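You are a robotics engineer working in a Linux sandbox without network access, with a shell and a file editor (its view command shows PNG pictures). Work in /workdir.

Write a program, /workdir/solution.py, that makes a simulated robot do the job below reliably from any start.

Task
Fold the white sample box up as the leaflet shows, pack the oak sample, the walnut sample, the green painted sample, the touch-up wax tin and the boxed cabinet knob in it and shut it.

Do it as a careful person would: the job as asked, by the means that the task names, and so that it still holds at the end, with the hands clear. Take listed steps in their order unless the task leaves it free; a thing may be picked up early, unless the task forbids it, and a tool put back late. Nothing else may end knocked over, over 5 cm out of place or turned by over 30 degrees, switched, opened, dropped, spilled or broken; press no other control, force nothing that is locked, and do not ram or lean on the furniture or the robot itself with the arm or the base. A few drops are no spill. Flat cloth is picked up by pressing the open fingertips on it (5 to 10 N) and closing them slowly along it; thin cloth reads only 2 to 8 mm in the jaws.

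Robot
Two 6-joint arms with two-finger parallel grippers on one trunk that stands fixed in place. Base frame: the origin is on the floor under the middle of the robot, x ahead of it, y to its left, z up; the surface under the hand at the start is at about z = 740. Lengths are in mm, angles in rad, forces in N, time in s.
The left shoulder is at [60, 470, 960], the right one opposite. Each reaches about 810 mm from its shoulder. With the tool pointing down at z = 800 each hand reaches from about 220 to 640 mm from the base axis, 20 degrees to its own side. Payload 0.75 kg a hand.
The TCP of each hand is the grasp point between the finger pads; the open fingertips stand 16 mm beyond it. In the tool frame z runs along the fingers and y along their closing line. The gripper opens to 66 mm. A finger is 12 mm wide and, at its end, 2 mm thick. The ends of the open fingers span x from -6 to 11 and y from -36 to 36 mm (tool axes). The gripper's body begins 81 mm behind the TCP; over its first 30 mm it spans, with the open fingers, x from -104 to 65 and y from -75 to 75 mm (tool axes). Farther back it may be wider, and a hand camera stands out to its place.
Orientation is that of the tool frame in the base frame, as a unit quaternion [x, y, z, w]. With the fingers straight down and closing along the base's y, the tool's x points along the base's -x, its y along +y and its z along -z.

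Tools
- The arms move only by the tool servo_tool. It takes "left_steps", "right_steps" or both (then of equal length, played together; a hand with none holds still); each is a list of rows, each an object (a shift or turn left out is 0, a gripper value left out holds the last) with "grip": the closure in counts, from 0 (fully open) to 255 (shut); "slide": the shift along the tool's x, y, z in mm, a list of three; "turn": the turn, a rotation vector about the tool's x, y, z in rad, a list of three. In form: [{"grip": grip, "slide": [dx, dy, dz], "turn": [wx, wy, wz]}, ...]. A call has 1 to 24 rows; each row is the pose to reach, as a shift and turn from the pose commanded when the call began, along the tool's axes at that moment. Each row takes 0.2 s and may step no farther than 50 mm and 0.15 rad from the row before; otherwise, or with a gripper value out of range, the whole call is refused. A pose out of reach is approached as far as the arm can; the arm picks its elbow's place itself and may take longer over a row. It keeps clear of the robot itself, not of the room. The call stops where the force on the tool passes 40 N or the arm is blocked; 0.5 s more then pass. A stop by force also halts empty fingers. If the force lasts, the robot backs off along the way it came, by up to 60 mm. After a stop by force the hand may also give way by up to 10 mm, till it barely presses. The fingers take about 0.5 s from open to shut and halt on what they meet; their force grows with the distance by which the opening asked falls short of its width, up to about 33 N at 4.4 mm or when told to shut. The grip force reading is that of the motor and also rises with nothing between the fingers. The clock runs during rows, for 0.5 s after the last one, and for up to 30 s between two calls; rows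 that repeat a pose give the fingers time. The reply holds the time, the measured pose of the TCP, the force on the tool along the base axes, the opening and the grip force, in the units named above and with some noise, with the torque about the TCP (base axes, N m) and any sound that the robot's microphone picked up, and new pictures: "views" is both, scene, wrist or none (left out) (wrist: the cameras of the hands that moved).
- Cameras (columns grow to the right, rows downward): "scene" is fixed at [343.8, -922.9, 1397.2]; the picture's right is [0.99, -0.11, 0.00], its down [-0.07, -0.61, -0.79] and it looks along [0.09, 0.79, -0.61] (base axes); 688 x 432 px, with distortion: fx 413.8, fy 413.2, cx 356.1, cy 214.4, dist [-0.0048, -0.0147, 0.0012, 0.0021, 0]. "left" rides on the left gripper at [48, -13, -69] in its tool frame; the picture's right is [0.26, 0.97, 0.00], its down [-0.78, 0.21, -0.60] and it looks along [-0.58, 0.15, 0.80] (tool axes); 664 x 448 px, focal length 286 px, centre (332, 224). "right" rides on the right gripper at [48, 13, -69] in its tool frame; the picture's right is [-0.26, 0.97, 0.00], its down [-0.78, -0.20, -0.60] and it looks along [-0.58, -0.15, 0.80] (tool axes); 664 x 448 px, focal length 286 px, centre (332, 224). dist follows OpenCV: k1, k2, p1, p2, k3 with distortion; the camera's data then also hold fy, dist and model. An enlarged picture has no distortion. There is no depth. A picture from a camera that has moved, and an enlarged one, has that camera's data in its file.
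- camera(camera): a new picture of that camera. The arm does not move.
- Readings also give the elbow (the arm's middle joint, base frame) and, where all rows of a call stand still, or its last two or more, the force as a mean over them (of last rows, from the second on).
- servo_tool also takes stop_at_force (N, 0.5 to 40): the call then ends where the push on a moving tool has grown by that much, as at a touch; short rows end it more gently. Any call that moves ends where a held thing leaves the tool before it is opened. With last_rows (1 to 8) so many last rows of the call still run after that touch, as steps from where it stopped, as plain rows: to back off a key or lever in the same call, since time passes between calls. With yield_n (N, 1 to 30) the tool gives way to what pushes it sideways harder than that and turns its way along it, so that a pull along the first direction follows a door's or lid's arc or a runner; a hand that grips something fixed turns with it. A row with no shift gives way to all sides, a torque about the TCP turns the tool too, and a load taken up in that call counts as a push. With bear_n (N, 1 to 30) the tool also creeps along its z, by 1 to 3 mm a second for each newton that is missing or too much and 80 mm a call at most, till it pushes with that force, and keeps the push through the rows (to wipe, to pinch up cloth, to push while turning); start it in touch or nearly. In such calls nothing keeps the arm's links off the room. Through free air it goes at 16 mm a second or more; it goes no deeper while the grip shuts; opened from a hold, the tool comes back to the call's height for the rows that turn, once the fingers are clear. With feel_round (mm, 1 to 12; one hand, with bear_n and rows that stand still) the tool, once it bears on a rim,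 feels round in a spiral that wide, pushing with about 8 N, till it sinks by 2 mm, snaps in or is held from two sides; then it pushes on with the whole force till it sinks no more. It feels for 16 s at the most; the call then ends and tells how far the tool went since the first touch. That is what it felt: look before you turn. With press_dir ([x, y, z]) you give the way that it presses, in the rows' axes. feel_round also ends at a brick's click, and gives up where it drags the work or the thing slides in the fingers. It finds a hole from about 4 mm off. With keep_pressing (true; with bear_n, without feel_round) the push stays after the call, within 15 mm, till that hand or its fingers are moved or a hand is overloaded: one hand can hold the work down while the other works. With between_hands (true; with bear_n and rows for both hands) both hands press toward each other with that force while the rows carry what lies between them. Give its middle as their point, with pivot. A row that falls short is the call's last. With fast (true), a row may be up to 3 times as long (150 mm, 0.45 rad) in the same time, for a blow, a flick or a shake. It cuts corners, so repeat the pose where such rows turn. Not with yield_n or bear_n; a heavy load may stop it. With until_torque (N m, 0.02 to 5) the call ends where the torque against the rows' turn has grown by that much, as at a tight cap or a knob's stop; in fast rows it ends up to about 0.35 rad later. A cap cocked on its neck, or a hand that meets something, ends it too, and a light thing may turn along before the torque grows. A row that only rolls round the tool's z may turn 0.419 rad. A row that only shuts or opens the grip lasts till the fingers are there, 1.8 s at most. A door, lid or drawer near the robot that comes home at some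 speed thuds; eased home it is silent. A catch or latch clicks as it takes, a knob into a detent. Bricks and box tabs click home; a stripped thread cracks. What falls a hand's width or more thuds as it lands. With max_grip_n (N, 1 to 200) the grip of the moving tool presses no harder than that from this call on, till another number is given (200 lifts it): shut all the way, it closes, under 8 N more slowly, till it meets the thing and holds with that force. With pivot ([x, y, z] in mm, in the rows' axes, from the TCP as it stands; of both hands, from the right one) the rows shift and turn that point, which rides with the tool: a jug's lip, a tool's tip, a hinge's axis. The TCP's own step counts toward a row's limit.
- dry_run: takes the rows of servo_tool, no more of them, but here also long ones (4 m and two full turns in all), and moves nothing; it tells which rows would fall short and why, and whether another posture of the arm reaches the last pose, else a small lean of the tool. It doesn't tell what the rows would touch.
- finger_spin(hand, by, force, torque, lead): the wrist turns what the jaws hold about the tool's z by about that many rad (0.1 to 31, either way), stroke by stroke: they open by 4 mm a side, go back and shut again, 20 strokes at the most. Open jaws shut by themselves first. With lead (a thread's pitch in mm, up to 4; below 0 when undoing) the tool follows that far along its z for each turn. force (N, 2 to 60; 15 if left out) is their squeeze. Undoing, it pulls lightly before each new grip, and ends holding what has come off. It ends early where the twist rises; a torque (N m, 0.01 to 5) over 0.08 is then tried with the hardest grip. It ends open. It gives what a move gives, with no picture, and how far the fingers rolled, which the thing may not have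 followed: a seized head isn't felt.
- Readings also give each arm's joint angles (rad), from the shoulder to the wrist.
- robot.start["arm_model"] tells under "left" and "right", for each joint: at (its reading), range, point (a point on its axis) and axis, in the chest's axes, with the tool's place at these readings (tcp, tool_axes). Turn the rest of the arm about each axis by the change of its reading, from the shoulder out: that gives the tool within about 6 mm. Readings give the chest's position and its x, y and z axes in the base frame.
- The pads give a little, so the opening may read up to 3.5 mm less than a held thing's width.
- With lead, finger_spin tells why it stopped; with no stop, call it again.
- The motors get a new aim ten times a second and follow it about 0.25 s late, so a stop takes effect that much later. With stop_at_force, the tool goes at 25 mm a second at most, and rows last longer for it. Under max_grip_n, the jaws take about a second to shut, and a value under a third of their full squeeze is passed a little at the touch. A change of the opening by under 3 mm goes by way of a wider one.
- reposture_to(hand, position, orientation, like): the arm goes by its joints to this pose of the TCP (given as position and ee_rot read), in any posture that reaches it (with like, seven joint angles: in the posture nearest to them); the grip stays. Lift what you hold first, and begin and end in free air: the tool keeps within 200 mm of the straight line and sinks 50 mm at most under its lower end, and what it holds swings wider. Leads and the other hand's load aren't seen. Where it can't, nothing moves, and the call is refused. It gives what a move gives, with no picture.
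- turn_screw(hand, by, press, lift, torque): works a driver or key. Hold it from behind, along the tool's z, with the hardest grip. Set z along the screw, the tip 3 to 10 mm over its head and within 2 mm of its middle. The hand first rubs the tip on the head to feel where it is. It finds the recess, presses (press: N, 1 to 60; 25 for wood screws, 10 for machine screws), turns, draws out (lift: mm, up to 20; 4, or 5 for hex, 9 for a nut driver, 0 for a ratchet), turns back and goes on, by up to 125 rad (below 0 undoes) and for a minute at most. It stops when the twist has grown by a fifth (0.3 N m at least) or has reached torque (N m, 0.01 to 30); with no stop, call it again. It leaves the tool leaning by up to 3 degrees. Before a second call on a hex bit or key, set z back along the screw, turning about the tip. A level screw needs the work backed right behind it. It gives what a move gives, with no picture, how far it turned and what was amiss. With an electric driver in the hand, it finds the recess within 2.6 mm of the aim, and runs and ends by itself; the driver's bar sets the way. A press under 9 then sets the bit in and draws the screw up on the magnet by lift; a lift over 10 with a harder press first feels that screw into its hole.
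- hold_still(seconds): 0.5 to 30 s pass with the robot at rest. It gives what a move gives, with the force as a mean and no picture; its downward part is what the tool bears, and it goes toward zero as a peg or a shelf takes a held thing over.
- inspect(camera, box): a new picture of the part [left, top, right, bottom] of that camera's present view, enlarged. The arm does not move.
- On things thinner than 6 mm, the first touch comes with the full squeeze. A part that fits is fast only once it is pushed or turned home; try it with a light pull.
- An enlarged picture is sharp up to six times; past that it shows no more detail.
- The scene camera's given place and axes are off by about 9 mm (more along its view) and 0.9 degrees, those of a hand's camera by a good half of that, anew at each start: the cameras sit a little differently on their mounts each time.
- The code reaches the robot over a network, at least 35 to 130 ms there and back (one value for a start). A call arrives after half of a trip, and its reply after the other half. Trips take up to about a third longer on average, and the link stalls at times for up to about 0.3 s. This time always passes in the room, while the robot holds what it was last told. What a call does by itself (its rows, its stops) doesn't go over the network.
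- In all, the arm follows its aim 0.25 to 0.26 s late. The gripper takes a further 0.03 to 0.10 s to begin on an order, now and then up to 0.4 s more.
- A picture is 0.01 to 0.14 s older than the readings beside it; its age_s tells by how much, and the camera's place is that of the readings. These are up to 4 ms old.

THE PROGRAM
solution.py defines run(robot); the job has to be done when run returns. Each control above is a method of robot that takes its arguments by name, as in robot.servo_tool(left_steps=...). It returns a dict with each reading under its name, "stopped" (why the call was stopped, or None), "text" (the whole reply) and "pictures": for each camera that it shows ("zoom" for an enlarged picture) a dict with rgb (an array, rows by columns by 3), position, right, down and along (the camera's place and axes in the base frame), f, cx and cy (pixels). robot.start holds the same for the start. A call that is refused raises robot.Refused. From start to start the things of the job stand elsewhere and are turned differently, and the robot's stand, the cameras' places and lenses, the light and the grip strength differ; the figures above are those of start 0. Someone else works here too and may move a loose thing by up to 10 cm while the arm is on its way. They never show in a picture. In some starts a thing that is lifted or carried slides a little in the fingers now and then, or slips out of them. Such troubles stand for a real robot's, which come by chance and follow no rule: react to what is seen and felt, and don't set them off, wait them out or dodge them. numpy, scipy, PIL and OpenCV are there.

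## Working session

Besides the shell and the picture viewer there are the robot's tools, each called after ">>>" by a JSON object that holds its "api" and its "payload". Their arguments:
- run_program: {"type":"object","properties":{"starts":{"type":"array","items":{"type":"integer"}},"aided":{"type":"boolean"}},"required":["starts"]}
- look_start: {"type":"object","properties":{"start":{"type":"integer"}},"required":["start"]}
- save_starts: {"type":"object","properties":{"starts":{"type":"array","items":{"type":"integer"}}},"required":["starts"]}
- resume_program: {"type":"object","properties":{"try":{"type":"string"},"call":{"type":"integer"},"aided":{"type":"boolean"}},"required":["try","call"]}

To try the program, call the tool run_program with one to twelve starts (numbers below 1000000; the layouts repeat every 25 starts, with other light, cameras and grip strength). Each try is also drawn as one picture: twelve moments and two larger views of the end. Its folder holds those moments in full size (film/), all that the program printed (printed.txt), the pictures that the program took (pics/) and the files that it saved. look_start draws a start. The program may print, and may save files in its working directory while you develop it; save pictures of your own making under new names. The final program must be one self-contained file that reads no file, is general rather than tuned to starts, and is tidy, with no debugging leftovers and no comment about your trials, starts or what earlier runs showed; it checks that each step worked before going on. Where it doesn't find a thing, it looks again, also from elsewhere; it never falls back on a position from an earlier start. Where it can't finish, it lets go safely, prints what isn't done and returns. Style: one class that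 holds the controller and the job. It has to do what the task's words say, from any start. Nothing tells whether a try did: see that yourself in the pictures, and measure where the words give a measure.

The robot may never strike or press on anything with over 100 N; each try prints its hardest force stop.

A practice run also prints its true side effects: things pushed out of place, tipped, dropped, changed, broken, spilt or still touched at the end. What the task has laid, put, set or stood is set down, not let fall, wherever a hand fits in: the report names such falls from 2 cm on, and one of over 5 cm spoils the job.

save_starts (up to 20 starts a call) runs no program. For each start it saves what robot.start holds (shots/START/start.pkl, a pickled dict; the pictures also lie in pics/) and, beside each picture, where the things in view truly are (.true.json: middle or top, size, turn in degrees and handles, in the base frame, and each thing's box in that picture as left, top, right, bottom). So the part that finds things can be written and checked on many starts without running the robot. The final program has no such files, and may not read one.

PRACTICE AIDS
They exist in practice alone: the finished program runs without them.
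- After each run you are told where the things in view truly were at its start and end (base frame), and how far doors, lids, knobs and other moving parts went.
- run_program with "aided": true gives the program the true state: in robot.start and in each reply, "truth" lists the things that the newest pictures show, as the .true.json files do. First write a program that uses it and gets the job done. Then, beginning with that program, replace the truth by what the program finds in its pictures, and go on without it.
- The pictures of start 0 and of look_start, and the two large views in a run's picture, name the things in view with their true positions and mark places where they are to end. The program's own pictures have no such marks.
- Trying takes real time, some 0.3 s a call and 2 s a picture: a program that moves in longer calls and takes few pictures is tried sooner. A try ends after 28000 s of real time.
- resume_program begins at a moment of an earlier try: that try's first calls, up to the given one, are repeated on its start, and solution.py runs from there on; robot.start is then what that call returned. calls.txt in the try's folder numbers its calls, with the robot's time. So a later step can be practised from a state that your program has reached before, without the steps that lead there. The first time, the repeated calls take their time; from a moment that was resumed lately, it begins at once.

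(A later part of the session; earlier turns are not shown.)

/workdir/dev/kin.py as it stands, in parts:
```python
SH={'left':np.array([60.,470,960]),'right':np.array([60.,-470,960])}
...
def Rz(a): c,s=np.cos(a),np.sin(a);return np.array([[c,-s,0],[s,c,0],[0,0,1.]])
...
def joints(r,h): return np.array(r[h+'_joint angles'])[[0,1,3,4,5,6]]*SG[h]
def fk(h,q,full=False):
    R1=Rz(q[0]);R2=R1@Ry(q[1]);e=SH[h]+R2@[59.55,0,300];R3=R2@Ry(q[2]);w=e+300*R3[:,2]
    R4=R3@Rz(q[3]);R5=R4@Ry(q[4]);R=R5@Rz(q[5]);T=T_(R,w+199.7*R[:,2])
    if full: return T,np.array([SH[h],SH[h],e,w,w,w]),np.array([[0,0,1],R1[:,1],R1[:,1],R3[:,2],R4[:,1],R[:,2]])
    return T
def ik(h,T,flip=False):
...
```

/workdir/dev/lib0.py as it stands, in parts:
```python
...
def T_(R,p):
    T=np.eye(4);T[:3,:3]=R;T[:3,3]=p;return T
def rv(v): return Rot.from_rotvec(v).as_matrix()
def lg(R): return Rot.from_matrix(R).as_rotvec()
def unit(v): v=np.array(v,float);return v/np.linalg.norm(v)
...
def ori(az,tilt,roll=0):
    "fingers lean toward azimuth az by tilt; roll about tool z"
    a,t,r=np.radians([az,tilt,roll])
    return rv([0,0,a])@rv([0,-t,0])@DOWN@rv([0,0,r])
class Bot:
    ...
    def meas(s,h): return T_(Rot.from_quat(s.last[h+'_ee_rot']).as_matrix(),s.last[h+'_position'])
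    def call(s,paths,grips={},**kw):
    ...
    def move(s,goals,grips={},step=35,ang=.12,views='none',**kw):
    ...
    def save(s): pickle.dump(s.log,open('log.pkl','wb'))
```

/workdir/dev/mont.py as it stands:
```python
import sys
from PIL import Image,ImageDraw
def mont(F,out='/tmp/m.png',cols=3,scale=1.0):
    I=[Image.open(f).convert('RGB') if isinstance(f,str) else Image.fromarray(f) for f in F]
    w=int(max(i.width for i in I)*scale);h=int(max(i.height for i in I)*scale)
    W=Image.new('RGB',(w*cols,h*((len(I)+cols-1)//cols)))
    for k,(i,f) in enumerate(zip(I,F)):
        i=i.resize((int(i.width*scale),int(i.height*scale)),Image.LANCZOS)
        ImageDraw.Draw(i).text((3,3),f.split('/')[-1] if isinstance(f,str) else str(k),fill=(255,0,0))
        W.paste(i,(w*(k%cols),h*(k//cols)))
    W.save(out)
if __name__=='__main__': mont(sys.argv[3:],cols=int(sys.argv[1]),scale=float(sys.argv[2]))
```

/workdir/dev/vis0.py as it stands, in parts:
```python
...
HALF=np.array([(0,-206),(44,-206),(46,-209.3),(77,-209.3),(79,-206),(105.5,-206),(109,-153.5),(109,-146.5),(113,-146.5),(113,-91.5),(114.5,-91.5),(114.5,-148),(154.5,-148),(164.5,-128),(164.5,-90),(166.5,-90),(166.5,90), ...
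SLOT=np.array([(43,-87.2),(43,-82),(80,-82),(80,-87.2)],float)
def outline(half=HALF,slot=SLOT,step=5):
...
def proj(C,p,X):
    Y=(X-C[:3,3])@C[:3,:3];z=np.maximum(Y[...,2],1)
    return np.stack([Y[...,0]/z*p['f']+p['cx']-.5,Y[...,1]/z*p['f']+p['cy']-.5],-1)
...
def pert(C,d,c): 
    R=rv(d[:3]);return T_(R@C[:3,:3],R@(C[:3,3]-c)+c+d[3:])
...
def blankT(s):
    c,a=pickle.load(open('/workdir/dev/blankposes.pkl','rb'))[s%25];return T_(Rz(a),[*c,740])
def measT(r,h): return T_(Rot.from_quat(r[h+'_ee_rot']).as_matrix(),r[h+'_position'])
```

View /tmp/m.png

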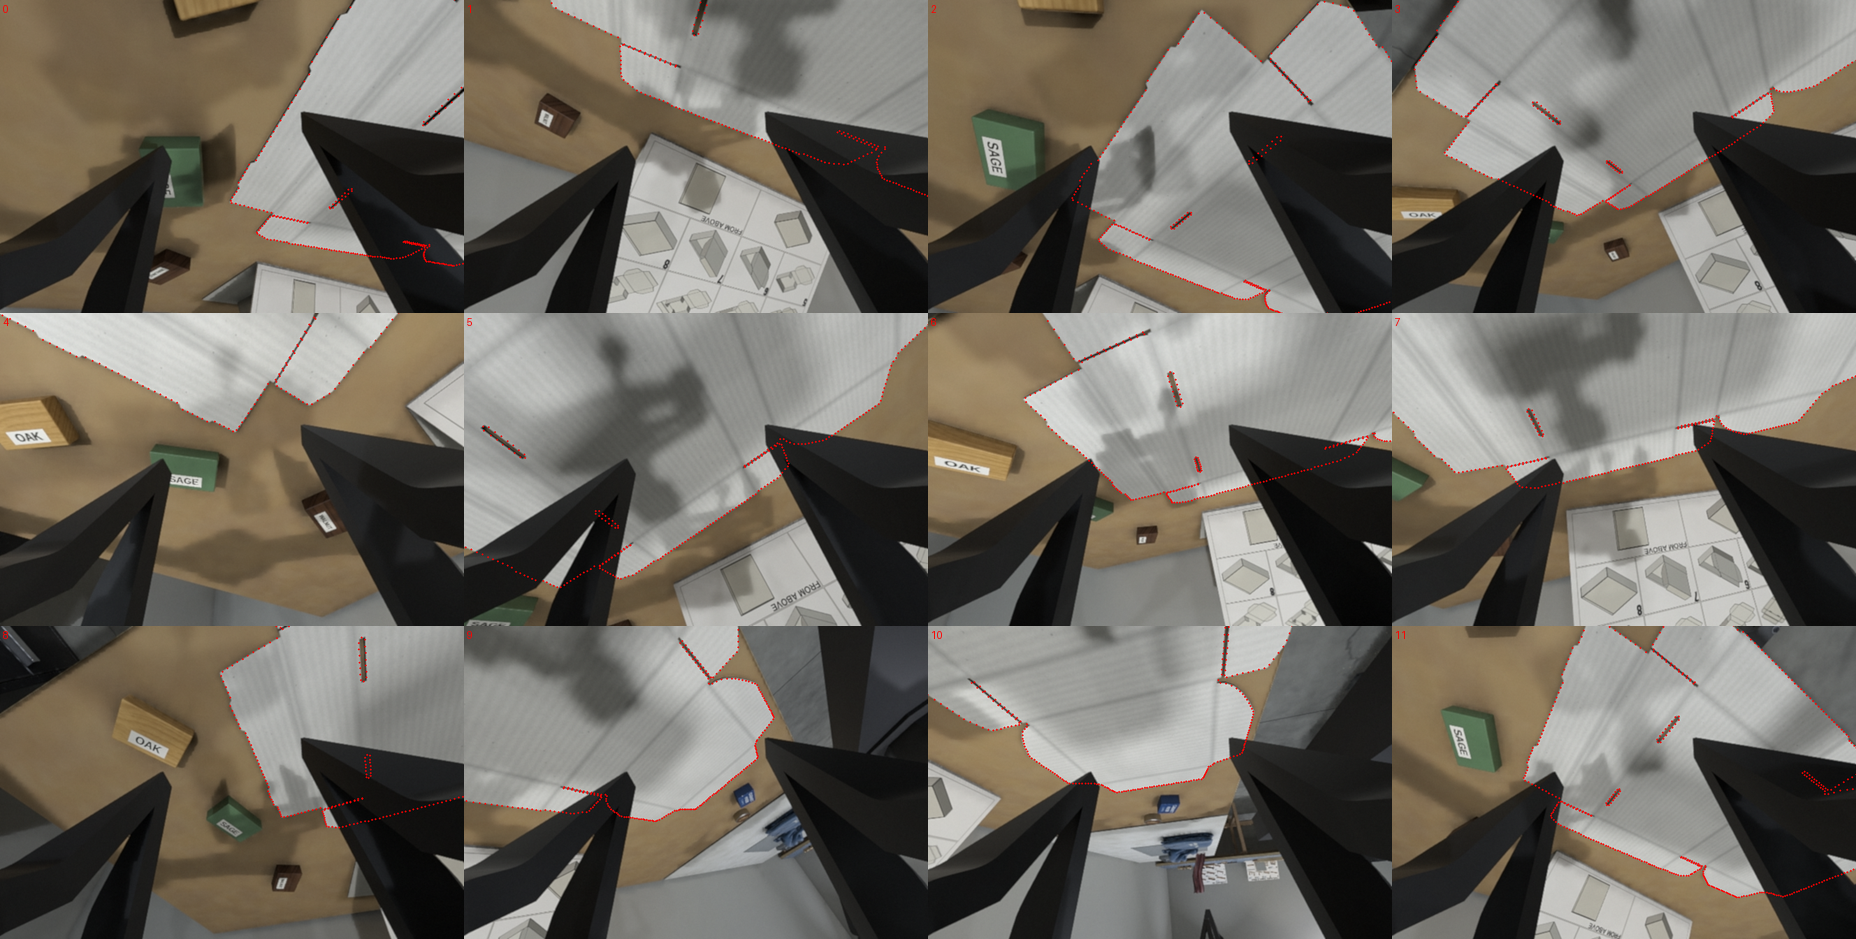

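```bash
cd /workdir; cat > /tmp/b.py <<'E'
exec(open('/workdir/dev/vis0.py').read())
from scipy.optimize import least_squares
np.set_printoptions(precision=2)
out=pickle.load(open('/tmp/fits.pkl','rb'))
def grav(h,q):
    T,P,A=fk(h,q,True)
    pts=[(.79,P[1]+.68*(P[2]-P[1]),1),(.74,(P[2]+P[3])/2+.1*(P[3]-P[2]),2),(.8,P[3]+90*T[:3,2]-8*T[:3,0],5)]
    return np.array([sum(m*9.81e-3*np.cross(c-P[j],[0,0,-1])@A[j] for m,c,k in pts if k>=j) for j in range(6)])
P,N,I,F=outline()
def model(h,v,x):
    q=v['q'];g=v['g']
    T=fk(h,q+x[:6]+x[6:12]*g+x[12:18]*np.tanh(g/.03)+x[30:36]*v['dir'])
    T=pert(T,x[24:30],SH[h])
    return T@T_(rv(x[18:21]),x[21:24])@v['M']
res_by=[]
for (s,h),V in out.items():
    B=blankT(s);X=P@B[:3,:3].T+B[:3,3]
    pq=np.zeros(6)
    for v in V:
        T=measT(v['r'],h);q=ik(h,T);v['q']=q;v['g']=grav(h,q);v['M']=np.linalg.inv(T)@v['C0'];v['dir']=np.sign(q-pq);pq=q
        v['k']=np.abs(v['res'])<1.5
    print(s,h,'joint vs ik',np.degrees(np.std([v['q']-joints(v['r'],h) for v in V],0)),np.std([v['M'][:3,3] for v in V],0),np.mean([v['M'][:3,3] for v in V],0))
    for name,on in(('off+mount',[*range(6),*range(18,24)]),('+grav',[*range(12),*range(18,24)]),('+lash',[*range(24)]),('+base',range(30)),('+dir',[*range(24),*range(30,36)])):
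        on=list(on);sig=np.array([.05]*6+[.02]*6+[.01]*6+[.01]*3+[4]*3+[.01]*3+[4]*3+[.01]*6)
        def full(z): x=np.zeros(36);x[on]=z*sig[on];return x
        def f(z): return np.concatenate([((proj(model(h,v,full(z)),v['p'],X[v['good']])-v['y'][v['good']])*v['n'][v['good']]).sum(1)[v['k']] for v in V]+[z*2])
        o=least_squares(f,np.zeros(len(on)),loss='soft_l1');x=full(o.x)
        print('  ',name,'rms %.2f'%np.sqrt(np.mean(o.fun**2)),'off',np.degrees(x[:6]),'gr',np.degrees(x[7:12]),'lash',np.degrees(x[13:18]),'mnt',np.degrees(x[18:21]),x[21:24],(np.degrees(x[24:27]),x[27:30]) if name=='+base' else np.degrees(x[30:]) if name=='+dir' else '')
    print('   free rms',np.sqrt(np.mean(np.concatenate([v['res'][v['k']] for v in V])**2)))
E
python3 /tmp/b.py
```

```text
13 right joint vs ik [0.04 0.05 0.08 0.08 0.1  0.1 ] [0.38 0.21 0.17] [ 47.79  12.21 -69.22]
   off+mount rms 0.64 off [ 0.31  0.13  0.11 -0.3  -0.92  3.99] gr [0. 0. 0. 0. 0.] lash [0. 0. 0. 0. 0.] mnt [-0.17  0.31  0.05] [3.94 1.11 2.73] 
   +grav rms 0.58 off [ 0.33 -0.1   0.03 -0.36 -0.87  4.04] gr [ 0.01  0.05  0.42 -0.32  1.  ] lash [0. 0. 0. 0. 0.] mnt [-0.19  0.33  0.05] [3.81 1.2  3.47] 
   +lash rms 0.57 off [ 0.32 -0.11  0.05 -0.35 -0.81  4.04] gr [ 0.01  0.04  0.37 -0.08  0.12] lash [-0.    0.    0.02 -0.08  0.07] mnt [-0.18  0.33  0.05] [3.78 1.25 3.52] 
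   +base rms 0.47 off [ 0.15  0.77 -0.3  -0.29 -0.8   3.87] gr [-0.01  0.02 -0.03 -0.08  0.09] lash [ 0.03 -0.01  0.02 -0.04  0.01] mnt [-0.29  0.37  0.05] [3.72 0.74 2.66] (array([ 0.21, -0.47,  0.01]), array([-3.09,  0.02, -0.88]))
   +dir rms 0.55 off [ 0.33 -0.17  0.24 -0.36 -0.85  4.03] gr [ 0.01 -0.    0.42  0.12  0.19] lash [-0.01  0.01  0.   -0.08  0.06] mnt [-0.19  0.34  0.05] [3.77 1.16 3.8 ] [-0.01 -0.01 -0.02 -0.01  0.01 -0.02]
   free rms 0.33390053877093767
13 left joint vs ik [0.05 0.05 0.06 0.05 0.08 0.07] [0.49 0.52 0.32] [ 47.75 -12.5  -69.25]
   off+mount rms 1.07 off [ 2.52 -0.53  0.39 -5.83  0.71 -0.34] gr [0. 0. 0. 0. 0.] lash [0. 0. 0. 0. 0.] mnt [-0.27 -0.51 -0.01] [ 2.73  0.77 -2.07] 
   +grav rms 0.82 off [ 2.58 -1.55  0.79 -5.89  0.9  -0.23] gr [ 0.1  -0.1  -0.09  0.67  1.35] lash [0. 0. 0. 0. 0.] mnt [-0.31 -0.27 -0.01] [ 1.89  1.05 -0.37] 
   +lash rms 0.81 off [ 2.56 -1.47  0.84 -5.87  0.85 -0.24] gr [ 0.09 -0.12  0.28  0.74 -0.1 ] lash [-0.04  0.03 -0.07 -0.04  0.12] mnt [-0.3  -0.26 -0.01] [ 2.02  1.08 -0.64] 
   +base rms 0.51 off [ 2.07  0.05 -0.02 -5.88  0.9  -0.54] gr [ 0.01 -0.04  0.12  0.04 -0.04] lash [ 0.   -0.   -0.03 -0.03  0.04] mnt [-0.27 -0.33 -0.02] [ 2.7   1.21 -3.18] (array([-0.24, -0.19,  0.05]), array([ 1.34,  4.4 , -0.53]))
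   +dir rms 0.74 off [ 2.55 -1.42  0.85 -5.84  0.87 -0.23] gr [ 0.08 -0.12  0.4   0.61  0.04] lash [-0.04  0.03 -0.03 -0.02  0.07] mnt [-0.28 -0.3  -0.01] [ 2.23  1.2  -0.38] [ 0.03  0.   -0.03  0.03 -0.02  0.  ]
   free rms 0.3346263078021586
10 right joint vs ik [0.04 0.06 0.07 0.09 0.08 0.08] [0.15 0.37 0.15] [ 48.12  12.67 -69.25]
   off+mount rms 0.81 off [-0.97 -0.45  0.52  3.14 -0.62 -0.99] gr [0. 0. 0. 0. 0.] lash [0. 0. 0. 0. 0.] mnt [-0.01 -0.14 -0.03] [3.01 1.12 5.72] 
   +grav rms 0.80 off [-0.98 -0.69  0.75  3.16 -0.64 -1.02] gr [ 0.02 -0.05  0.23  0.32 -0.68] lash [0. 0. 0. 0. 0.] mnt [-0.01 -0.11 -0.03] [2.8  1.07 6.3 ] 
   +lash rms 0.79 off [-0.98 -0.64  0.7   3.16 -0.64 -1.02] gr [ 0.01 -0.04  0.03  0.34  0.06] lash [-0.02  0.03  0.04 -0.01 -0.05] mnt [-0.01 -0.11 -0.03] [2.8  1.08 6.23] 
   +base rms 0.49 off [-0.95  0.04  0.05  2.95 -0.83 -0.95] gr [-0.01 -0.01 -0.26  0.22 -0.01] lash [ 0.    0.    0.05  0.07 -0.1 ] mnt [ 0.1   0.09 -0.03] [2.09 1.32 5.29] (array([ 0.27,  0.27, -0.03]), array([-1.98, -2.57,  1.  ]))
   +dir rms 0.64 off [-1.   -0.6   0.92  3.17 -0.7  -1.1 ] gr [-0.   -0.08 -0.15  0.51  0.07] lash [-0.02  0.03  0.07 -0.03  0.14] mnt [-0.01 -0.1  -0.04] [2.55 1.05 6.47] [ 0.05  0.   -0.04 -0.03  0.01 -0.08]
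   free rms 0.253429784495245
10 left joint vs ik [0.05 0.04 0.06 0.07 0.09 0.08] [0.53 0.51 0.24] [ 47.52 -12.72 -69.37]
   off+mount rms 0.84 off [ 0.3  -0.12  0.48 -0.06 -0.74  3.16] gr [0. 0. 0. 0. 0.] lash [0. 0. 0. 0. 0.] mnt [-0.03  0.19  0.05] [-5.77  0.27  6.24] 
   +grav rms 0.77 off [ 0.28 -0.27  0.57 -0.03 -0.78  3.14] gr [ 0.02 -0.02 -0.05 -0.25  0.69] lash [0. 0. 0. 0. 0.] mnt [-0.03  0.27  0.05] [-5.75  0.34  5.9 ] 
   +lash rms 0.77 off [ 0.29 -0.3   0.58 -0.04 -0.75  3.17] gr [ 0.03 -0.03 -0.26 -0.09 -0.13] lash [-0.01  0.02  0.05 -0.02  0.07] mnt [-0.02  0.28  0.05] [-5.8   0.36  6.06] 
   +base rms 0.56 off [ 0.13 -0.03  0.57 -0.23 -0.95  3.16] gr [-0.01  0.02 -0.1  -0.01 -0.06] lash [-0.    0.02  0.01 -0.03  0.06] mnt [-0.01  0.21  0.05] [-5.51  0.61  6.97] (array([ 0.28, -0.23,  0.  ]), array([ 0.57, -0.33,  2.14]))
   +dir rms 0.69 off [ 0.28 -0.22  0.55 -0.03 -0.7   3.18] gr [ 0.01 -0.03 -0.34 -0.18 -0.11] lash [-0.01  0.02  0.1   0.02  0.08] mnt [-0.08  0.27  0.05] [-5.77  0.22  6.28] [ 0.01  0.06  0.    0.02 -0.    0.01]
   free rms 0.3146381166524387
0 right joint vs ik [0.04 0.04 0.05 0.09 0.08 0.13] [0.34 0.35 0.18] [ 47.57  12.91 -69.18]
   off+mount rms 0.50 off [ 0.33  0.29 -0.3  -1.66  0.56 -5.73] gr [0. 0. 0. 0. 0.] lash [0. 0. 0. 0. 0.] mnt [ 0.1   0.13 -0.06] [ 4.55  3.81 -1.88] 
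   +grav rms 0.41 off [ 0.32  0.98 -0.67 -1.67  0.49 -5.73] gr [-0.07  0.09  0.61 -0.06 -0.01] lash [0. 0. 0. 0. 0.] mnt [ 0.09  0.01 -0.06] [ 4.82  3.83 -3.35] 
   +lash rms 0.41 off [ 0.32  0.96 -0.66 -1.67  0.49 -5.73] gr [-0.07  0.09  0.15 -0.07 -0.01] lash [ 0.03 -0.02  0.03  0.   -0.13] mnt [ 0.09  0.   -0.06] [ 4.81  3.82 -3.36] 
   +base rms 0.38 off [ 0.45 -0.19  0.19 -1.62  0.43 -5.61] gr [-0.02  0.04 -0.01  0.1  -0.01] lash [-0.01  0.01  0.05  0.01 -0.06] mnt [ 0.09  0.02 -0.06] [ 4.83  3.88 -1.64] (array([-0.15,  0.14,  0.02]), array([ 3.09,  1.07, -0.01]))
   +dir rms 0.39 off [ 0.32  0.91 -0.68 -1.66  0.55 -5.74] gr [-0.07  0.1   0.23 -0.03 -0.01] lash [ 0.03 -0.02  0.03  0.02 -0.1 ] mnt [ 0.11 -0.01 -0.06] [ 4.7   3.79 -3.01] [ 0.02 -0.   -0.01  0.02 -0.02 -0.01]
   free rms 0.3163964167982374
```

```bash
cd /workdir; cat > /tmp/c.py <<'E'
exec(open('/workdir/dev/vis0.py').read())
import collections
np.set_printoptions(precision=2)
out=pickle.load(open('/tmp/fits.pkl','rb'))
P,N,I,F=outline()
D=collections.defaultdict(list)
for (s,h),V in out.items():
    B=blankT(s)
    for v in V:
        C=np.linalg.inv(B)@v['C'];p=v['p']
        d=np.c_[(v['y']+.5-[p['cx'],p['cy']])/p['f'],np.ones(len(P))]@C[:3,:3].T
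        t=(3-C[2,3])/d[:,2];Y=C[:3,3]+d*t[:,None]
        e=((Y-P)*N).sum(1)
        for i in np.where(v['good']&(t<260))[0]: D[I[i]].append((F[i],e[i]))
segs=[(HALF[i],HALF[i+1]) for i in range(len(HALF)-1)]+[(SLOT[i],SLOT[(i+1)%4]) for i in range(4)]
for k in sorted(D):
    a=np.array(D[k]);fs=np.unique(a[:,0]);g=np.array_split(fs,min(4,len(fs)))
    print(segs[k],len(a),np.array([np.median(a[np.isin(a[:,0],x),1]) for x in g]))
E
python3 /tmp/c.py
cat dev/lib0.py dev/kin.py > solution.py; cat >> solution.py <<'E'
def run(robot):
    b=Bot(robot);h='right'
    def jmove(q,rate=.12,hold=1,**kw):
        q0=ik(h,b.cmd[h]);n=1
        while True:
            P=[fk(h,q0+(q-q0)*k/n) for k in range(n+1)]
            if all(np.linalg.norm(lg(A[:3,:3].T@B[:3,:3]))<rate and np.linalg.norm(A[:3,3]-B[:3,3])<rate*300 for A,B in zip(P,P[1:])): break
            n+=1
        P=P[1:]+P[-1:]*hold
        for i in range(0,len(P),20): r=b.call({h:P[i:i+20]},**kw)
        return r
    b.move({'left':T_(ori(0,0),[350,480,1000])})
    sc=robot.start['pictures']['scene']
    def zoom():
        c=(b.meas(h)@[-20,0,-80,1])[:3]-sc['position'];z=c@sc['along'];u=c@sc['right']/z*sc['f']+sc['cx'];v=c@sc['down']/z*sc['f']+sc['cy'];w=130/z*sc['f']
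        r=robot.inspect(camera='scene',box=[int(u-w),int(v-w),int(u+w),int(v+w)]);b.log.append(dict(zoom=r,T=b.meas(h)))
    p=np.array([400,0,1000.]);d=unit(sc['position']-p);z=unit(np.cross(d,[1,-.9,0]))
    for roll,g in((0,0),(0,255),(90,255),(-90,0)):
        R=np.array([-d,np.cross(z,-d),z]).T@Rz(np.radians(roll));q=ik(h,T_(R,p));print(np.degrees(q))
        jmove(q,grips={h:g},hold=4);zoom()
    q=ik(h,T_(ori(45,15),[400,-150,880]));jmove(q)
    for j in range(6):
        for dq in (.1,.02,.005,-.005,-.005,-.01,-.02,-.1,-.02,.035):
            q=q.copy();q[j]+=dq;r=jmove(q,hold=0)
            print(j,dq,((joints(r,h)-q)*1000).round(),r['time_s'])
    for k in range(4):
        r=robot.hold_still(seconds=1);print(((joints(r,h)-q)*1000).round())
    for g in (0,40,80,120,160,200,220,230,240,245,250,255):
        r=b.call({h:[b.cmd[h]]*2},{h:g});print(g,r[h+'_opening'],r[h+'_finger_force'],end='; ')
    b.save()
E
```

```text
(array([   0., -206.]), array([  44., -206.])) 415 [0.07 0.07 0.08 0.1 ]
(array([  46. , -209.3]), array([  77. , -209.3])) 268 [-0.21 -0.22 -0.23 -0.19]
(array([  79., -206.]), array([ 105.5, -206. ])) 191 [0.11 0.1  0.11 0.09]
(array([ 105.5, -206. ]), array([ 109. , -153.5])) 359 [ 0.18  0.03 -0.13 -0.3 ]
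(array([ 109. , -153.5]), array([ 109. , -146.5])) 43 [-0.4]
(array([ 113. , -146.5]), array([113. , -91.5])) 452 [-0.01  0.    0.01 -0.56]
(array([114.5, -91.5]), array([ 114.5, -148. ])) 459 [-0.02 -0.07 -0.09 -0.09]
(array([ 114.5, -148. ]), array([ 154.5, -148. ])) 277 [-0.03 -0.04 -0.03 -0.03]
(array([ 154.5, -148. ]), array([ 164.5, -128. ])) 107 [-0.04 -0.04 -0.05 -0.02]
(array([ 164.5, -128. ]), array([164.5, -90. ])) 223 [ 0.02  0.04  0.02 -0.04]
(array([166.5, -90. ]), array([166.5,  90. ])) 983 [-0.05 -0.01  0.02 -0.02]
(array([164.5,  90. ]), array([164.5, 128. ])) 188 [0.03 0.05 0.08 0.12]
(array([164.5, 128. ]), array([154.5, 148. ])) 113 [0.09 0.08 0.07 0.1 ]
(array([154.5, 148. ]), array([114.5, 148. ])) 277 [0.09 0.12 0.12 0.14]
(array([114.5, 148. ]), array([114.5,  90. ])) 434 [-0.05 -0.02  0.03  0.12]
(array([111.5,  90. ]), array([111.5, 146.5])) 445 [-0.04  0.05  0.05 -0.  ]
(array([108.5, 146.5]), array([108.5, 152. ])) 41 [-0.98]
(array([108.5, 152. ]), array([120., 157.])) 77 [-0.52  0.19]
(array([120., 157.]), array([131., 167.])) 59 [0.33 0.46]
(array([131., 167.]), array([141., 181.])) 92 [0.41 0.68 0.47]
(array([141., 181.]), array([154.5, 207. ])) 133 [0.75 0.86 0.83 0.72]
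(array([154.5, 207. ]), array([154.5, 297. ])) 386 [-0.16 -0.05 -0.01  0.02]
(array([154.5, 297. ]), array([108.5, 314.5])) 145 [-0.18  0.   -0.   -0.03]
(array([108.5, 314.5]), array([108.5, 320. ])) 16 [-0.27]
(array([108.5, 320. ]), array([102.5, 321. ])) 16 [1.16]
(array([102.5, 321. ]), array([ 91., 368.])) 143 [ 0.08  0.07 -0.   -0.16]
(array([ 91., 368.]), array([  0., 368.])) 256 [-0.01 -0.03  0.    0.02]
(array([ 43. , -87.2]), array([ 43., -82.])) 62 [0.17]
(array([ 43., -82.]), array([ 80., -82.])) 411 [0.53 0.54 0.53 0.54]
(array([ 80., -82.]), array([ 80. , -87.2])) 58 [0.17]
(array([ 80. , -87.2]), array([ 43. , -87.2])) 410 [0.21 0.19 0.21 0.24]
```

>>> {"api": "run_program", "payload": {"starts": [13]}}

```text
start 13: the program ran to its end; ended at 105 s after 91 calls; force stops 0; side effects: none; picture: runs/006_start13/film.png
truly, at the start (base frame, mm): white sample box middle [402.0, -26.0, 741.0], turned 0.0 degrees; oak sample middle [318.0, -321.0, 749.0], turned 34.0 degrees; white sample box inside top [402.0, -24.0, 743.0], turned 0.0 degrees; walnut sample middle [674.0, -273.0, 749.0], turned -25.0 degrees; green painted sample middle [477.0, -297.0, 749.0], turned 20.0 degrees; touch-up wax tin middle [464.0, 543.0, 750.0], turned -27.0 degrees; boxed cabinet knob middle [399.0, 433.0, 752.0], turned 70.0 degrees; white sample box left front ear middle [263.0, -143.0, 741.0], turned to -0.0 degrees (shut 90.0, open 0.0); white sample box front wall middle [402.0, -145.0, 741.0], turned to -0.0 degrees (shut 90.0, open 0.0); white sample box wall top middle [402.0, -176.0, 741.0], turned to -0.0 degrees (shut 90.0, open 0.0); white sample box lid middle [402.0, 208.0, 741.0], turned to 0.0 degrees (shut 90.0, open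 0.0); white sample box inner wall middle [402.0, -206.0, 741.0], turned to -0.0 degrees (shut 90.0, open 0.0); white sample box left lid wing middle [274.0, 211.0, 741.0], turned to 0.0 degrees (shut 90.0, open 0.0); white sample box left side middle [263.0, -26.0, 741.0], turned to 0.0 degrees (shut 90.0, open 0.0); white sample box back wall middle [402.0, 94.0, 741.0], turned to -0.0 degrees (shut 90.0, open 0.0); white sample box lid flap middle [402.0, 317.0, 741.0], turned to 0.0 degrees (shut 90.0, open 0.0)
truly, at the end (base frame, mm): white sample box middle [402.0, -26.0, 741.0], turned 0.0 degrees; oak sample middle [318.0, -321.0, 749.0], turned 34.0 degrees; white sample box inside top [402.0, -24.0, 743.0], turned 0.0 degrees; walnut sample middle [674.0, -273.0, 749.0], turned -25.0 degrees; green painted sample middle [477.0, -297.0, 749.0], turned 20.0 degrees; touch-up wax tin middle [464.0, 543.0, 750.0], turned -27.0 degrees; boxed cabinet knob middle [399.0, 433.0, 752.0], turned 70.0 degrees; white sample box front wall middle [402.0, -145.0, 741.0], turned to -0.0 degrees (shut 90.0, open 0.0); white sample box wall top middle [402.0, -176.0, 741.0], turned to -0.0 degrees (shut 90.0, open 0.0); white sample box inner wall middle [402.0, -206.0, 741.0], turned to -0.0 degrees (shut 90.0, open 0.0); white sample box left front ear middle [263.0, -143.0, 741.0], turned to -0.0 degrees (shut 90.0, open 0.0); white sample box right front ear middle [541.0, -144.0, 741.0], turned to -0.0 degrees (shut 90.0, open 0.0); white sample box left side middle [263.0, -26.0, 741.0], turned to 0.0 degrees (shut 90.0, open 0.0); white sample box right side middle [541.0, -26.0, 741.0], turned to 0.0 degrees (shut 90.0, open 0.0); white sample box back wall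 middle [402.0, 94.0, 741.0], turned to -0.0 degrees (shut 90.0, open 0.0); white sample box lid flap middle [402.0, 317.0, 741.0], turned to 0.0 degrees (shut 90.0, open 0.0)
truly, parts that move: white sample box left front ear turns from 90 (shut) to 0 (open) degrees: -0 at the start, -0 to -0 on the way, -0 at the end; white sample box front wall turns from 90 (shut) to 0 (open) degrees: -0 at the start, -0 to -0 on the way, -0 at the end; white sample box wall top turns from 90 (shut) to 0 (open) degrees: -0 at the start, -0 to -0 on the way, -0 at the end; white sample box lid turns from 90 (shut) to 0 (open) degrees: 0 at the start, 0 to 0 on the way, 0 at the end; white sample box inner wall turns from 90 (shut) to 0 (open) degrees: -0 at the start, -0 to -0 on the way, -0 at the end; white sample box left lid wing turns from 90 (shut) to 0 (open) degrees: 0 at the start, 0 to 0 on the way, 0 at the end; white sample box left side turns from 90 (shut) to 0 (open) degrees: 0 at the start, 0 to 0 on the way, 0 at the end; white sample box back wall turns from 90 (shut) to 0 (open) degrees: -0 at the start, -0 to -0 on the way, -0 at the end
3
0 -0.005 [ 5. 15.  1.  2.  5. -3.] 42.0
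0 -0.01 [ 6. 15.  1. -0.  3. -2.] 42.8
0 -0.02 [ 7. 15.  0. -0.  8. -2.] 43.6
0 -0.1 [ 2. 15.  0.  2.  3. -3.] 44.5
0 -0.02 [ 5. 15.  0.  5.  7. -7.] 45.3
0 0.035 [-6. 13.  0.  9.  3. -7.] 46.1
1 0.1 [-4. -9. -2.  4.  5. -5.] 47.0
1 0.02 [-4. -6. -2.  4.  5. -3.] 47.8
1 0.005 [-4. -9. -2.  4. -2. -2.] 48.5
1 -0.005 [-2. -1. -2.  7.  7. -3.] 49.3
1 -0.005 [-2.  4. -2.  7.  3. -5.] 50.0
1 -0.01 [-2. 14. -2.  2.  7.  2.] 50.8
1 -0.02 [-2. 20. -2.  5.  8. -3.] 51.6
1 -0.1 [-2. 17. -2.  2.  3. -2.] 52.5
1 -0.02 [-2. 16. -2.  4. -0. -2.] 53.3
1 0.035 [-2. -6. -2.  2.  3.  2.] 54.0
2 0.1 [ -2.  -5. -11.   7.   1.  -3.] 55.0
2 0.02 [ -2.  -5. -10.   7.  -2.  -3.] 55.7
2 0.005 [ -2.  -5. -12.   7.   3.  -3.] 56.5
2 -0.005 [-2. -5. -7.  5. -0. -3.] 57.2
2 -0.005 [-2. -5. -2.  5.  3. -3.] 58.0
2 -0.01 [-2. -5.  3.  2.  7. -2.] 58.8
2 -0.02 [-2. -5.  7.  5.  3. -2.] 59.5
2 -0.1 [-2. -5.  8.  5.  3. -2.] 60.5
2 -0.02 [-2. -3. 10.  7.  5. -2.] 61.2
2 0.035 [ -1.  -3. -11.   7.   5.  -7.] 62.0
3 0.1 [-1. -3. -6. -2. -0. -5.] 62.7
3 0.02 [-1. -3. -6. -3.  3. -5.] 63.5
3 0.005 [-1. -3. -6. -4.  1. -0.] 64.3
3 -0.005 [-1. -3. -6.  1.  1. -0.] 65.0
3 -0.005 [-1. -3. -6.  7.  1. -3.] 65.8
3 -0.01 [-1. -3. -6.  9.  1. -5.] 66.5
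3 -0.02 [-1. -3. -6.  6. -0. -5.] 67.3
3 -0.1 [-1. -3. -6. 10.  1. -3.] 68.2
3 -0.02 [-1. -3. -6.  6.  1. -3.] 68.9
3 0.035 [-1. -3. -4.  4. -2. -3.] 69.7
4 0.1 [-1. -3. -4.  4. -3. -2.] 70.5
4 0.02 [-1. -3. -4.  4. -2. -2.] 71.3
4 0.005 [-1. -3. -4.  4.  2. -2.] 72.0
4 -0.005 [-1. -3. -4.  4. 11. -2.] 72.8
4 -0.005 [-1. -3. -4.  5.  9. -2.] 73.5
4 -0.01 [-1. -1. -6.  7.  1. -2.] 74.3
4 -0.02 [-1. -1. -4.  5.  5. -2.] 75.1
4 -0.1 [-1. -1. -4.  4. 15. -3.] 75.8
4 -0.02 [-1. -1. -6.  5.  7. -3.] 76.7
4 0.035 [-1. -1. -6.  2.  1. -2.] 77.4
5 0.1 [-1. -1. -6.  4.  5. -9.] 78.2
5 0.02 [ -1.  -1.  -6.   4.   5. -12.] 79.0
5 0.005 [-1. -1. -6.  4.  5. -6.] 79.7
5 -0.005 [-1. -1. -6.  2.  5.  1.] 80.5
5 -0.005 [-1. -1. -6.  2.  7.  2.] 81.2
5 -0.01 [-1. -1. -6.  2. -2.  9.] 82.0
5 -0.02 [-1. -1. -6.  7. -0. -5.] 82.7
5 -0.1 [-1. -1. -6.  4.  5.  6.] 83.5
5 -0.02 [-1. -1. -6.  7.  5. -3.] 84.2
5 0.035 [ -1.  -1.  -6.   5.   7. -12.] 85.0
[ -1.  -1.  -6.   5.   7. -10.]
[ -1.   1.  -6.   5.   7. -10.]
[ -1.   1.  -6.   5.   7. -10.]
[ -1.   1.  -6.   5.   7. -10.]
0 66.0 0.1; 40 55.9 0.0; 80 45.0 0.0; 120 34.9 0.0; 160 25.1 0.1; 200 13.9 0.1; 220 10.0 0.1; 230 6.3 0.2; 240 3.4 0.0; 245 3.4 0.0; 250 1.6 0.0; 255 0.0 25.8;
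```

```bash
cd /workdir; d=$(ls -d runs/* | tail -1); head -8 $d/printed.txt; python3 dev/mont.py 2 1 $d/pics/*zoom.png
```

```text
[  56.5   43.3  102.9 -172.9   90.6  163.2]
[  56.5   43.3  102.9 -172.9   90.6  163.2]
[  56.5   43.3  102.9 -172.9   90.6 -106.8]
[  56.5   43.3  102.9 -172.9   90.6   73.2]
0 0.1 [-3. 16.  1.  4.  7. -3.] 39.0
0 0.02 [-5. 15.  1.  2.  7. -3.] 39.8
0 0.005 [-5. 15.  1.  2.  7. -3.] 40.5
0 -0.005 [-0. 15.  1.  2.  5. -3.] 41.3
```

View /tmp/m.png

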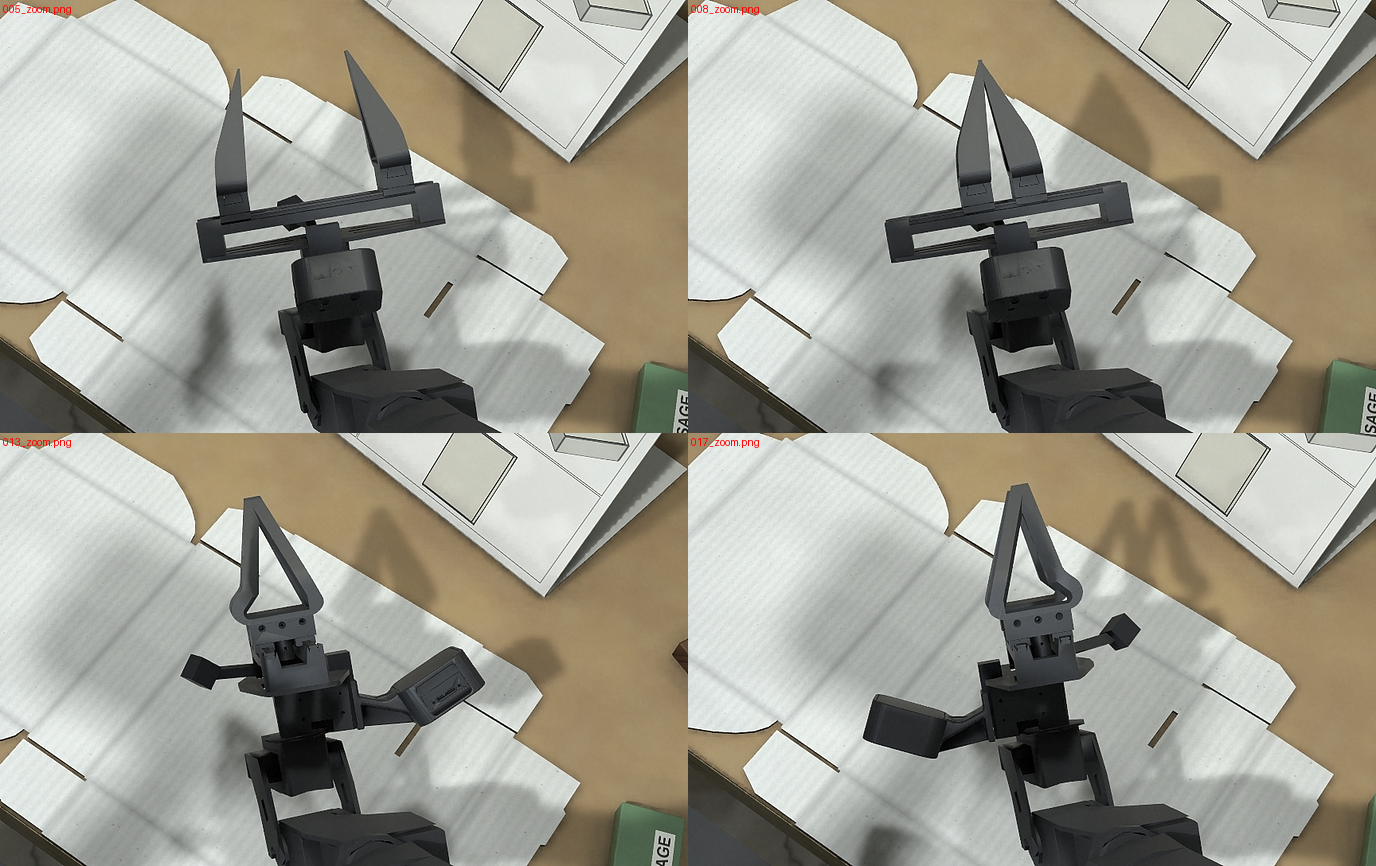

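```bash
cd /workdir; cat > /tmp/d.py <<'E'
exec(open('/workdir/dev/vis0.py').read())
np.set_printoptions(precision=2)
def jac(h,q):
    T,P,A=fk(h,q,True);return np.vstack([np.cross(A,(T[:3,3]-P)/1000).T,A.T])
for run,hs in(('006_start13',['right']),('004_start0',['right']),('005_start10',['right','left']),('005_start13',['right'])):
  L=[l for l in pickle.load(open(f'runs/{run}/log.pkl','rb')) if 'reply' in l]
  for h in hs:
    E=[];Tq=[];Q=[]
    for l in L[:-2]:
        r=l['reply'];q=joints(r,h);e=ik(h,l['cmd'][h])-q
        if abs(e).max()>.08: continue
        E.append(e);Tq.append(-jac(h,q).T@np.r_[r[h+'_ft_force'],r[h+'_torque']]);Q.append(q)
    E=np.array(E);Tq=np.array(Tq);Q=np.array(Q)
    print(run,h,len(E))
    for j in range(6):
        k=np.polyfit(E[:,j],Tq[:,j],1);d=np.diff(Q[:,j]);
        print('  ',j,'kp %.0f e0 %.1f corr %.2f'%(k[0],-k[1]/k[0]*1e3,np.corrcoef(E[:,j],Tq[:,j])[0,1]),'up %.1f+-%.1f dn %.1f+-%.1f'%tuple(1e3*f(E[1:,j][m]) for m in(d>.015,d<-.015) for f in(np.mean,np.std)),'tau %.2f %.2f'%tuple(Tq[1:,j][m].mean() for m in(d>.015,d<-.015)))
    print('  pos-fk',np.mean([np.array(l['reply'][h+'_position'])-fk(h,joints(l['reply'],h))[:3,3] for l in L],0),np.std([np.array(l['reply'][h+'_position'])-fk(h,joints(l['reply'],h))[:3,3] for l in L],0))
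E
python3 /tmp/d.py
```

```text
006_start13 right 81
   0 kp 24 e0 -2.2 corr 0.19 up 4.6+-1.1 dn -4.8+-1.7 tau 0.03 -0.21
   1 kp 89 e0 -2.1 corr 0.81 up 6.4+-1.7 dn -17.4+-1.0 tau 0.74 -1.43
   2 kp 140 e0 4.5 corr 0.66 up 12.5+-2.3 dn -6.6+-3.4 tau 0.92 -1.77
   3 kp -4 e0 2.3 corr -0.12 up -0.4+-3.2 dn -7.1+-5.3 tau -0.06 0.09
   4 kp 28 e0 2.0 corr 0.28 up 3.7+-3.1 dn -5.6+-4.7 tau -0.06 -0.17
   5 kp 8 e0 1.1 corr 0.57 up 9.9+-1.9 dn -1.9+-5.3 tau 0.09 -0.05
  pos-fk [-0.09  0.09 -0.08] [0.32 0.25 0.32]
004_start0 right 28
   0 kp 41 e0 1.1 corr 0.41 up 2.6+-3.3 dn 1.1+-0.0 tau -0.03 -0.00
   1 kp 188 e0 -0.9 corr 0.91 up 5.6+-2.8 dn -10.2+-6.1 tau 0.31 -0.27
   2 kp 156 e0 4.7 corr 0.76 up 8.0+-3.6 dn -7.4+-3.4 tau 1.46 -2.14
   3 kp -2 e0 -22.0 corr -0.08 up 10.0+-1.0 dn 6.3+-2.7 tau -0.18 0.03
   4 kp 83 e0 -1.4 corr 0.77 up 0.3+-3.8 dn -4.9+-5.2 tau -0.51 0.53
   5 kp 10 e0 1.3 corr 0.81 up 5.3+-3.1 dn -7.8+-2.2 tau 0.06 -0.08
  pos-fk [-0.04 -0.15 -0.1 ] [0.25 0.21 0.35]
005_start10 right 46
   0 kp 2 e0 20.4 corr 0.05 up 0.9+-2.5 dn -1.9+-4.4 tau -0.01 -0.09
   1 kp 3 e0 138.5 corr 0.05 up 3.8+-4.9 dn -12.7+-4.0 tau -0.53 -0.35
   2 kp 49 e0 3.3 corr 0.25 up 4.2+-9.4 dn -2.2+-8.1 tau 1.43 -2.46
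   3 kp 2 e0 -8.7 corr 0.20 up -2.3+-8.2 dn -6.5+-6.5 tau 0.04 -0.03
   4 kp 127 e0 -0.2 corr 0.50 up -3.6+-3.6 dn -3.1+-5.4 tau -1.25 0.01
   5 kp 2 e0 6.2 corr 0.52 up 6.6+-5.2 dn -0.8+-5.7 tau 0.04 -0.04
  pos-fk [ 0.11 -0.06  0.04] [0.29 0.23 0.36]
005_start10 left 36
   0 kp -2 e0 25.1 corr -0.02 up 1.2+-1.9 dn -3.4+-2.1 tau 0.07 -0.13
   1 kp -4 e0 -49.0 corr -0.08 up 6.6+-4.6 dn -9.7+-9.4 tau -0.60 -0.34
   2 kp 112 e0 -4.4 corr 0.52 up 5.0+-7.3 dn -6.0+-7.7 tau 1.33 -2.46
   3 kp 6 e0 1.3 corr 0.32 up 2.6+-4.2 dn 4.0+-8.5 tau -0.05 -0.07
   4 kp -18 e0 5.3 corr -0.07 up -0.1+-3.5 dn -4.9+-3.6 tau -0.49 0.51
   5 kp 6 e0 -9.0 corr 0.66 up 6.2+-3.6 dn -11.6+-6.6 tau 0.08 -0.08
  pos-fk [-0.05  0.04  0.02] [0.28 0.23 0.28]
005_start13 right 46
   0 kp 6 e0 20.9 corr 0.13 up 3.0+-2.5 dn -2.1+-3.5 tau 0.05 -0.30
   1 kp -11 e0 -42.4 corr -0.18 up 4.0+-3.0 dn -14.1+-2.5 tau -0.73 -0.33
   2 kp 74 e0 -0.9 corr 0.36 up 5.4+-9.9 dn -4.1+-4.3 tau 1.67 -2.69
   3 kp 3 e0 -3.5 corr 0.26 up -1.6+-7.0 dn -6.9+-7.5 tau 0.01 -0.04
   4 kp 88 e0 4.1 corr 0.51 up -1.9+-6.5 dn -3.4+-4.3 tau -1.17 0.02
   5 kp 3 e0 6.5 corr 0.61 up 10.1+-5.9 dn -3.1+-4.4 tau 0.07 -0.06
  pos-fk [ 0.1   0.07 -0.05] [0.21 0.2  0.31]
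```

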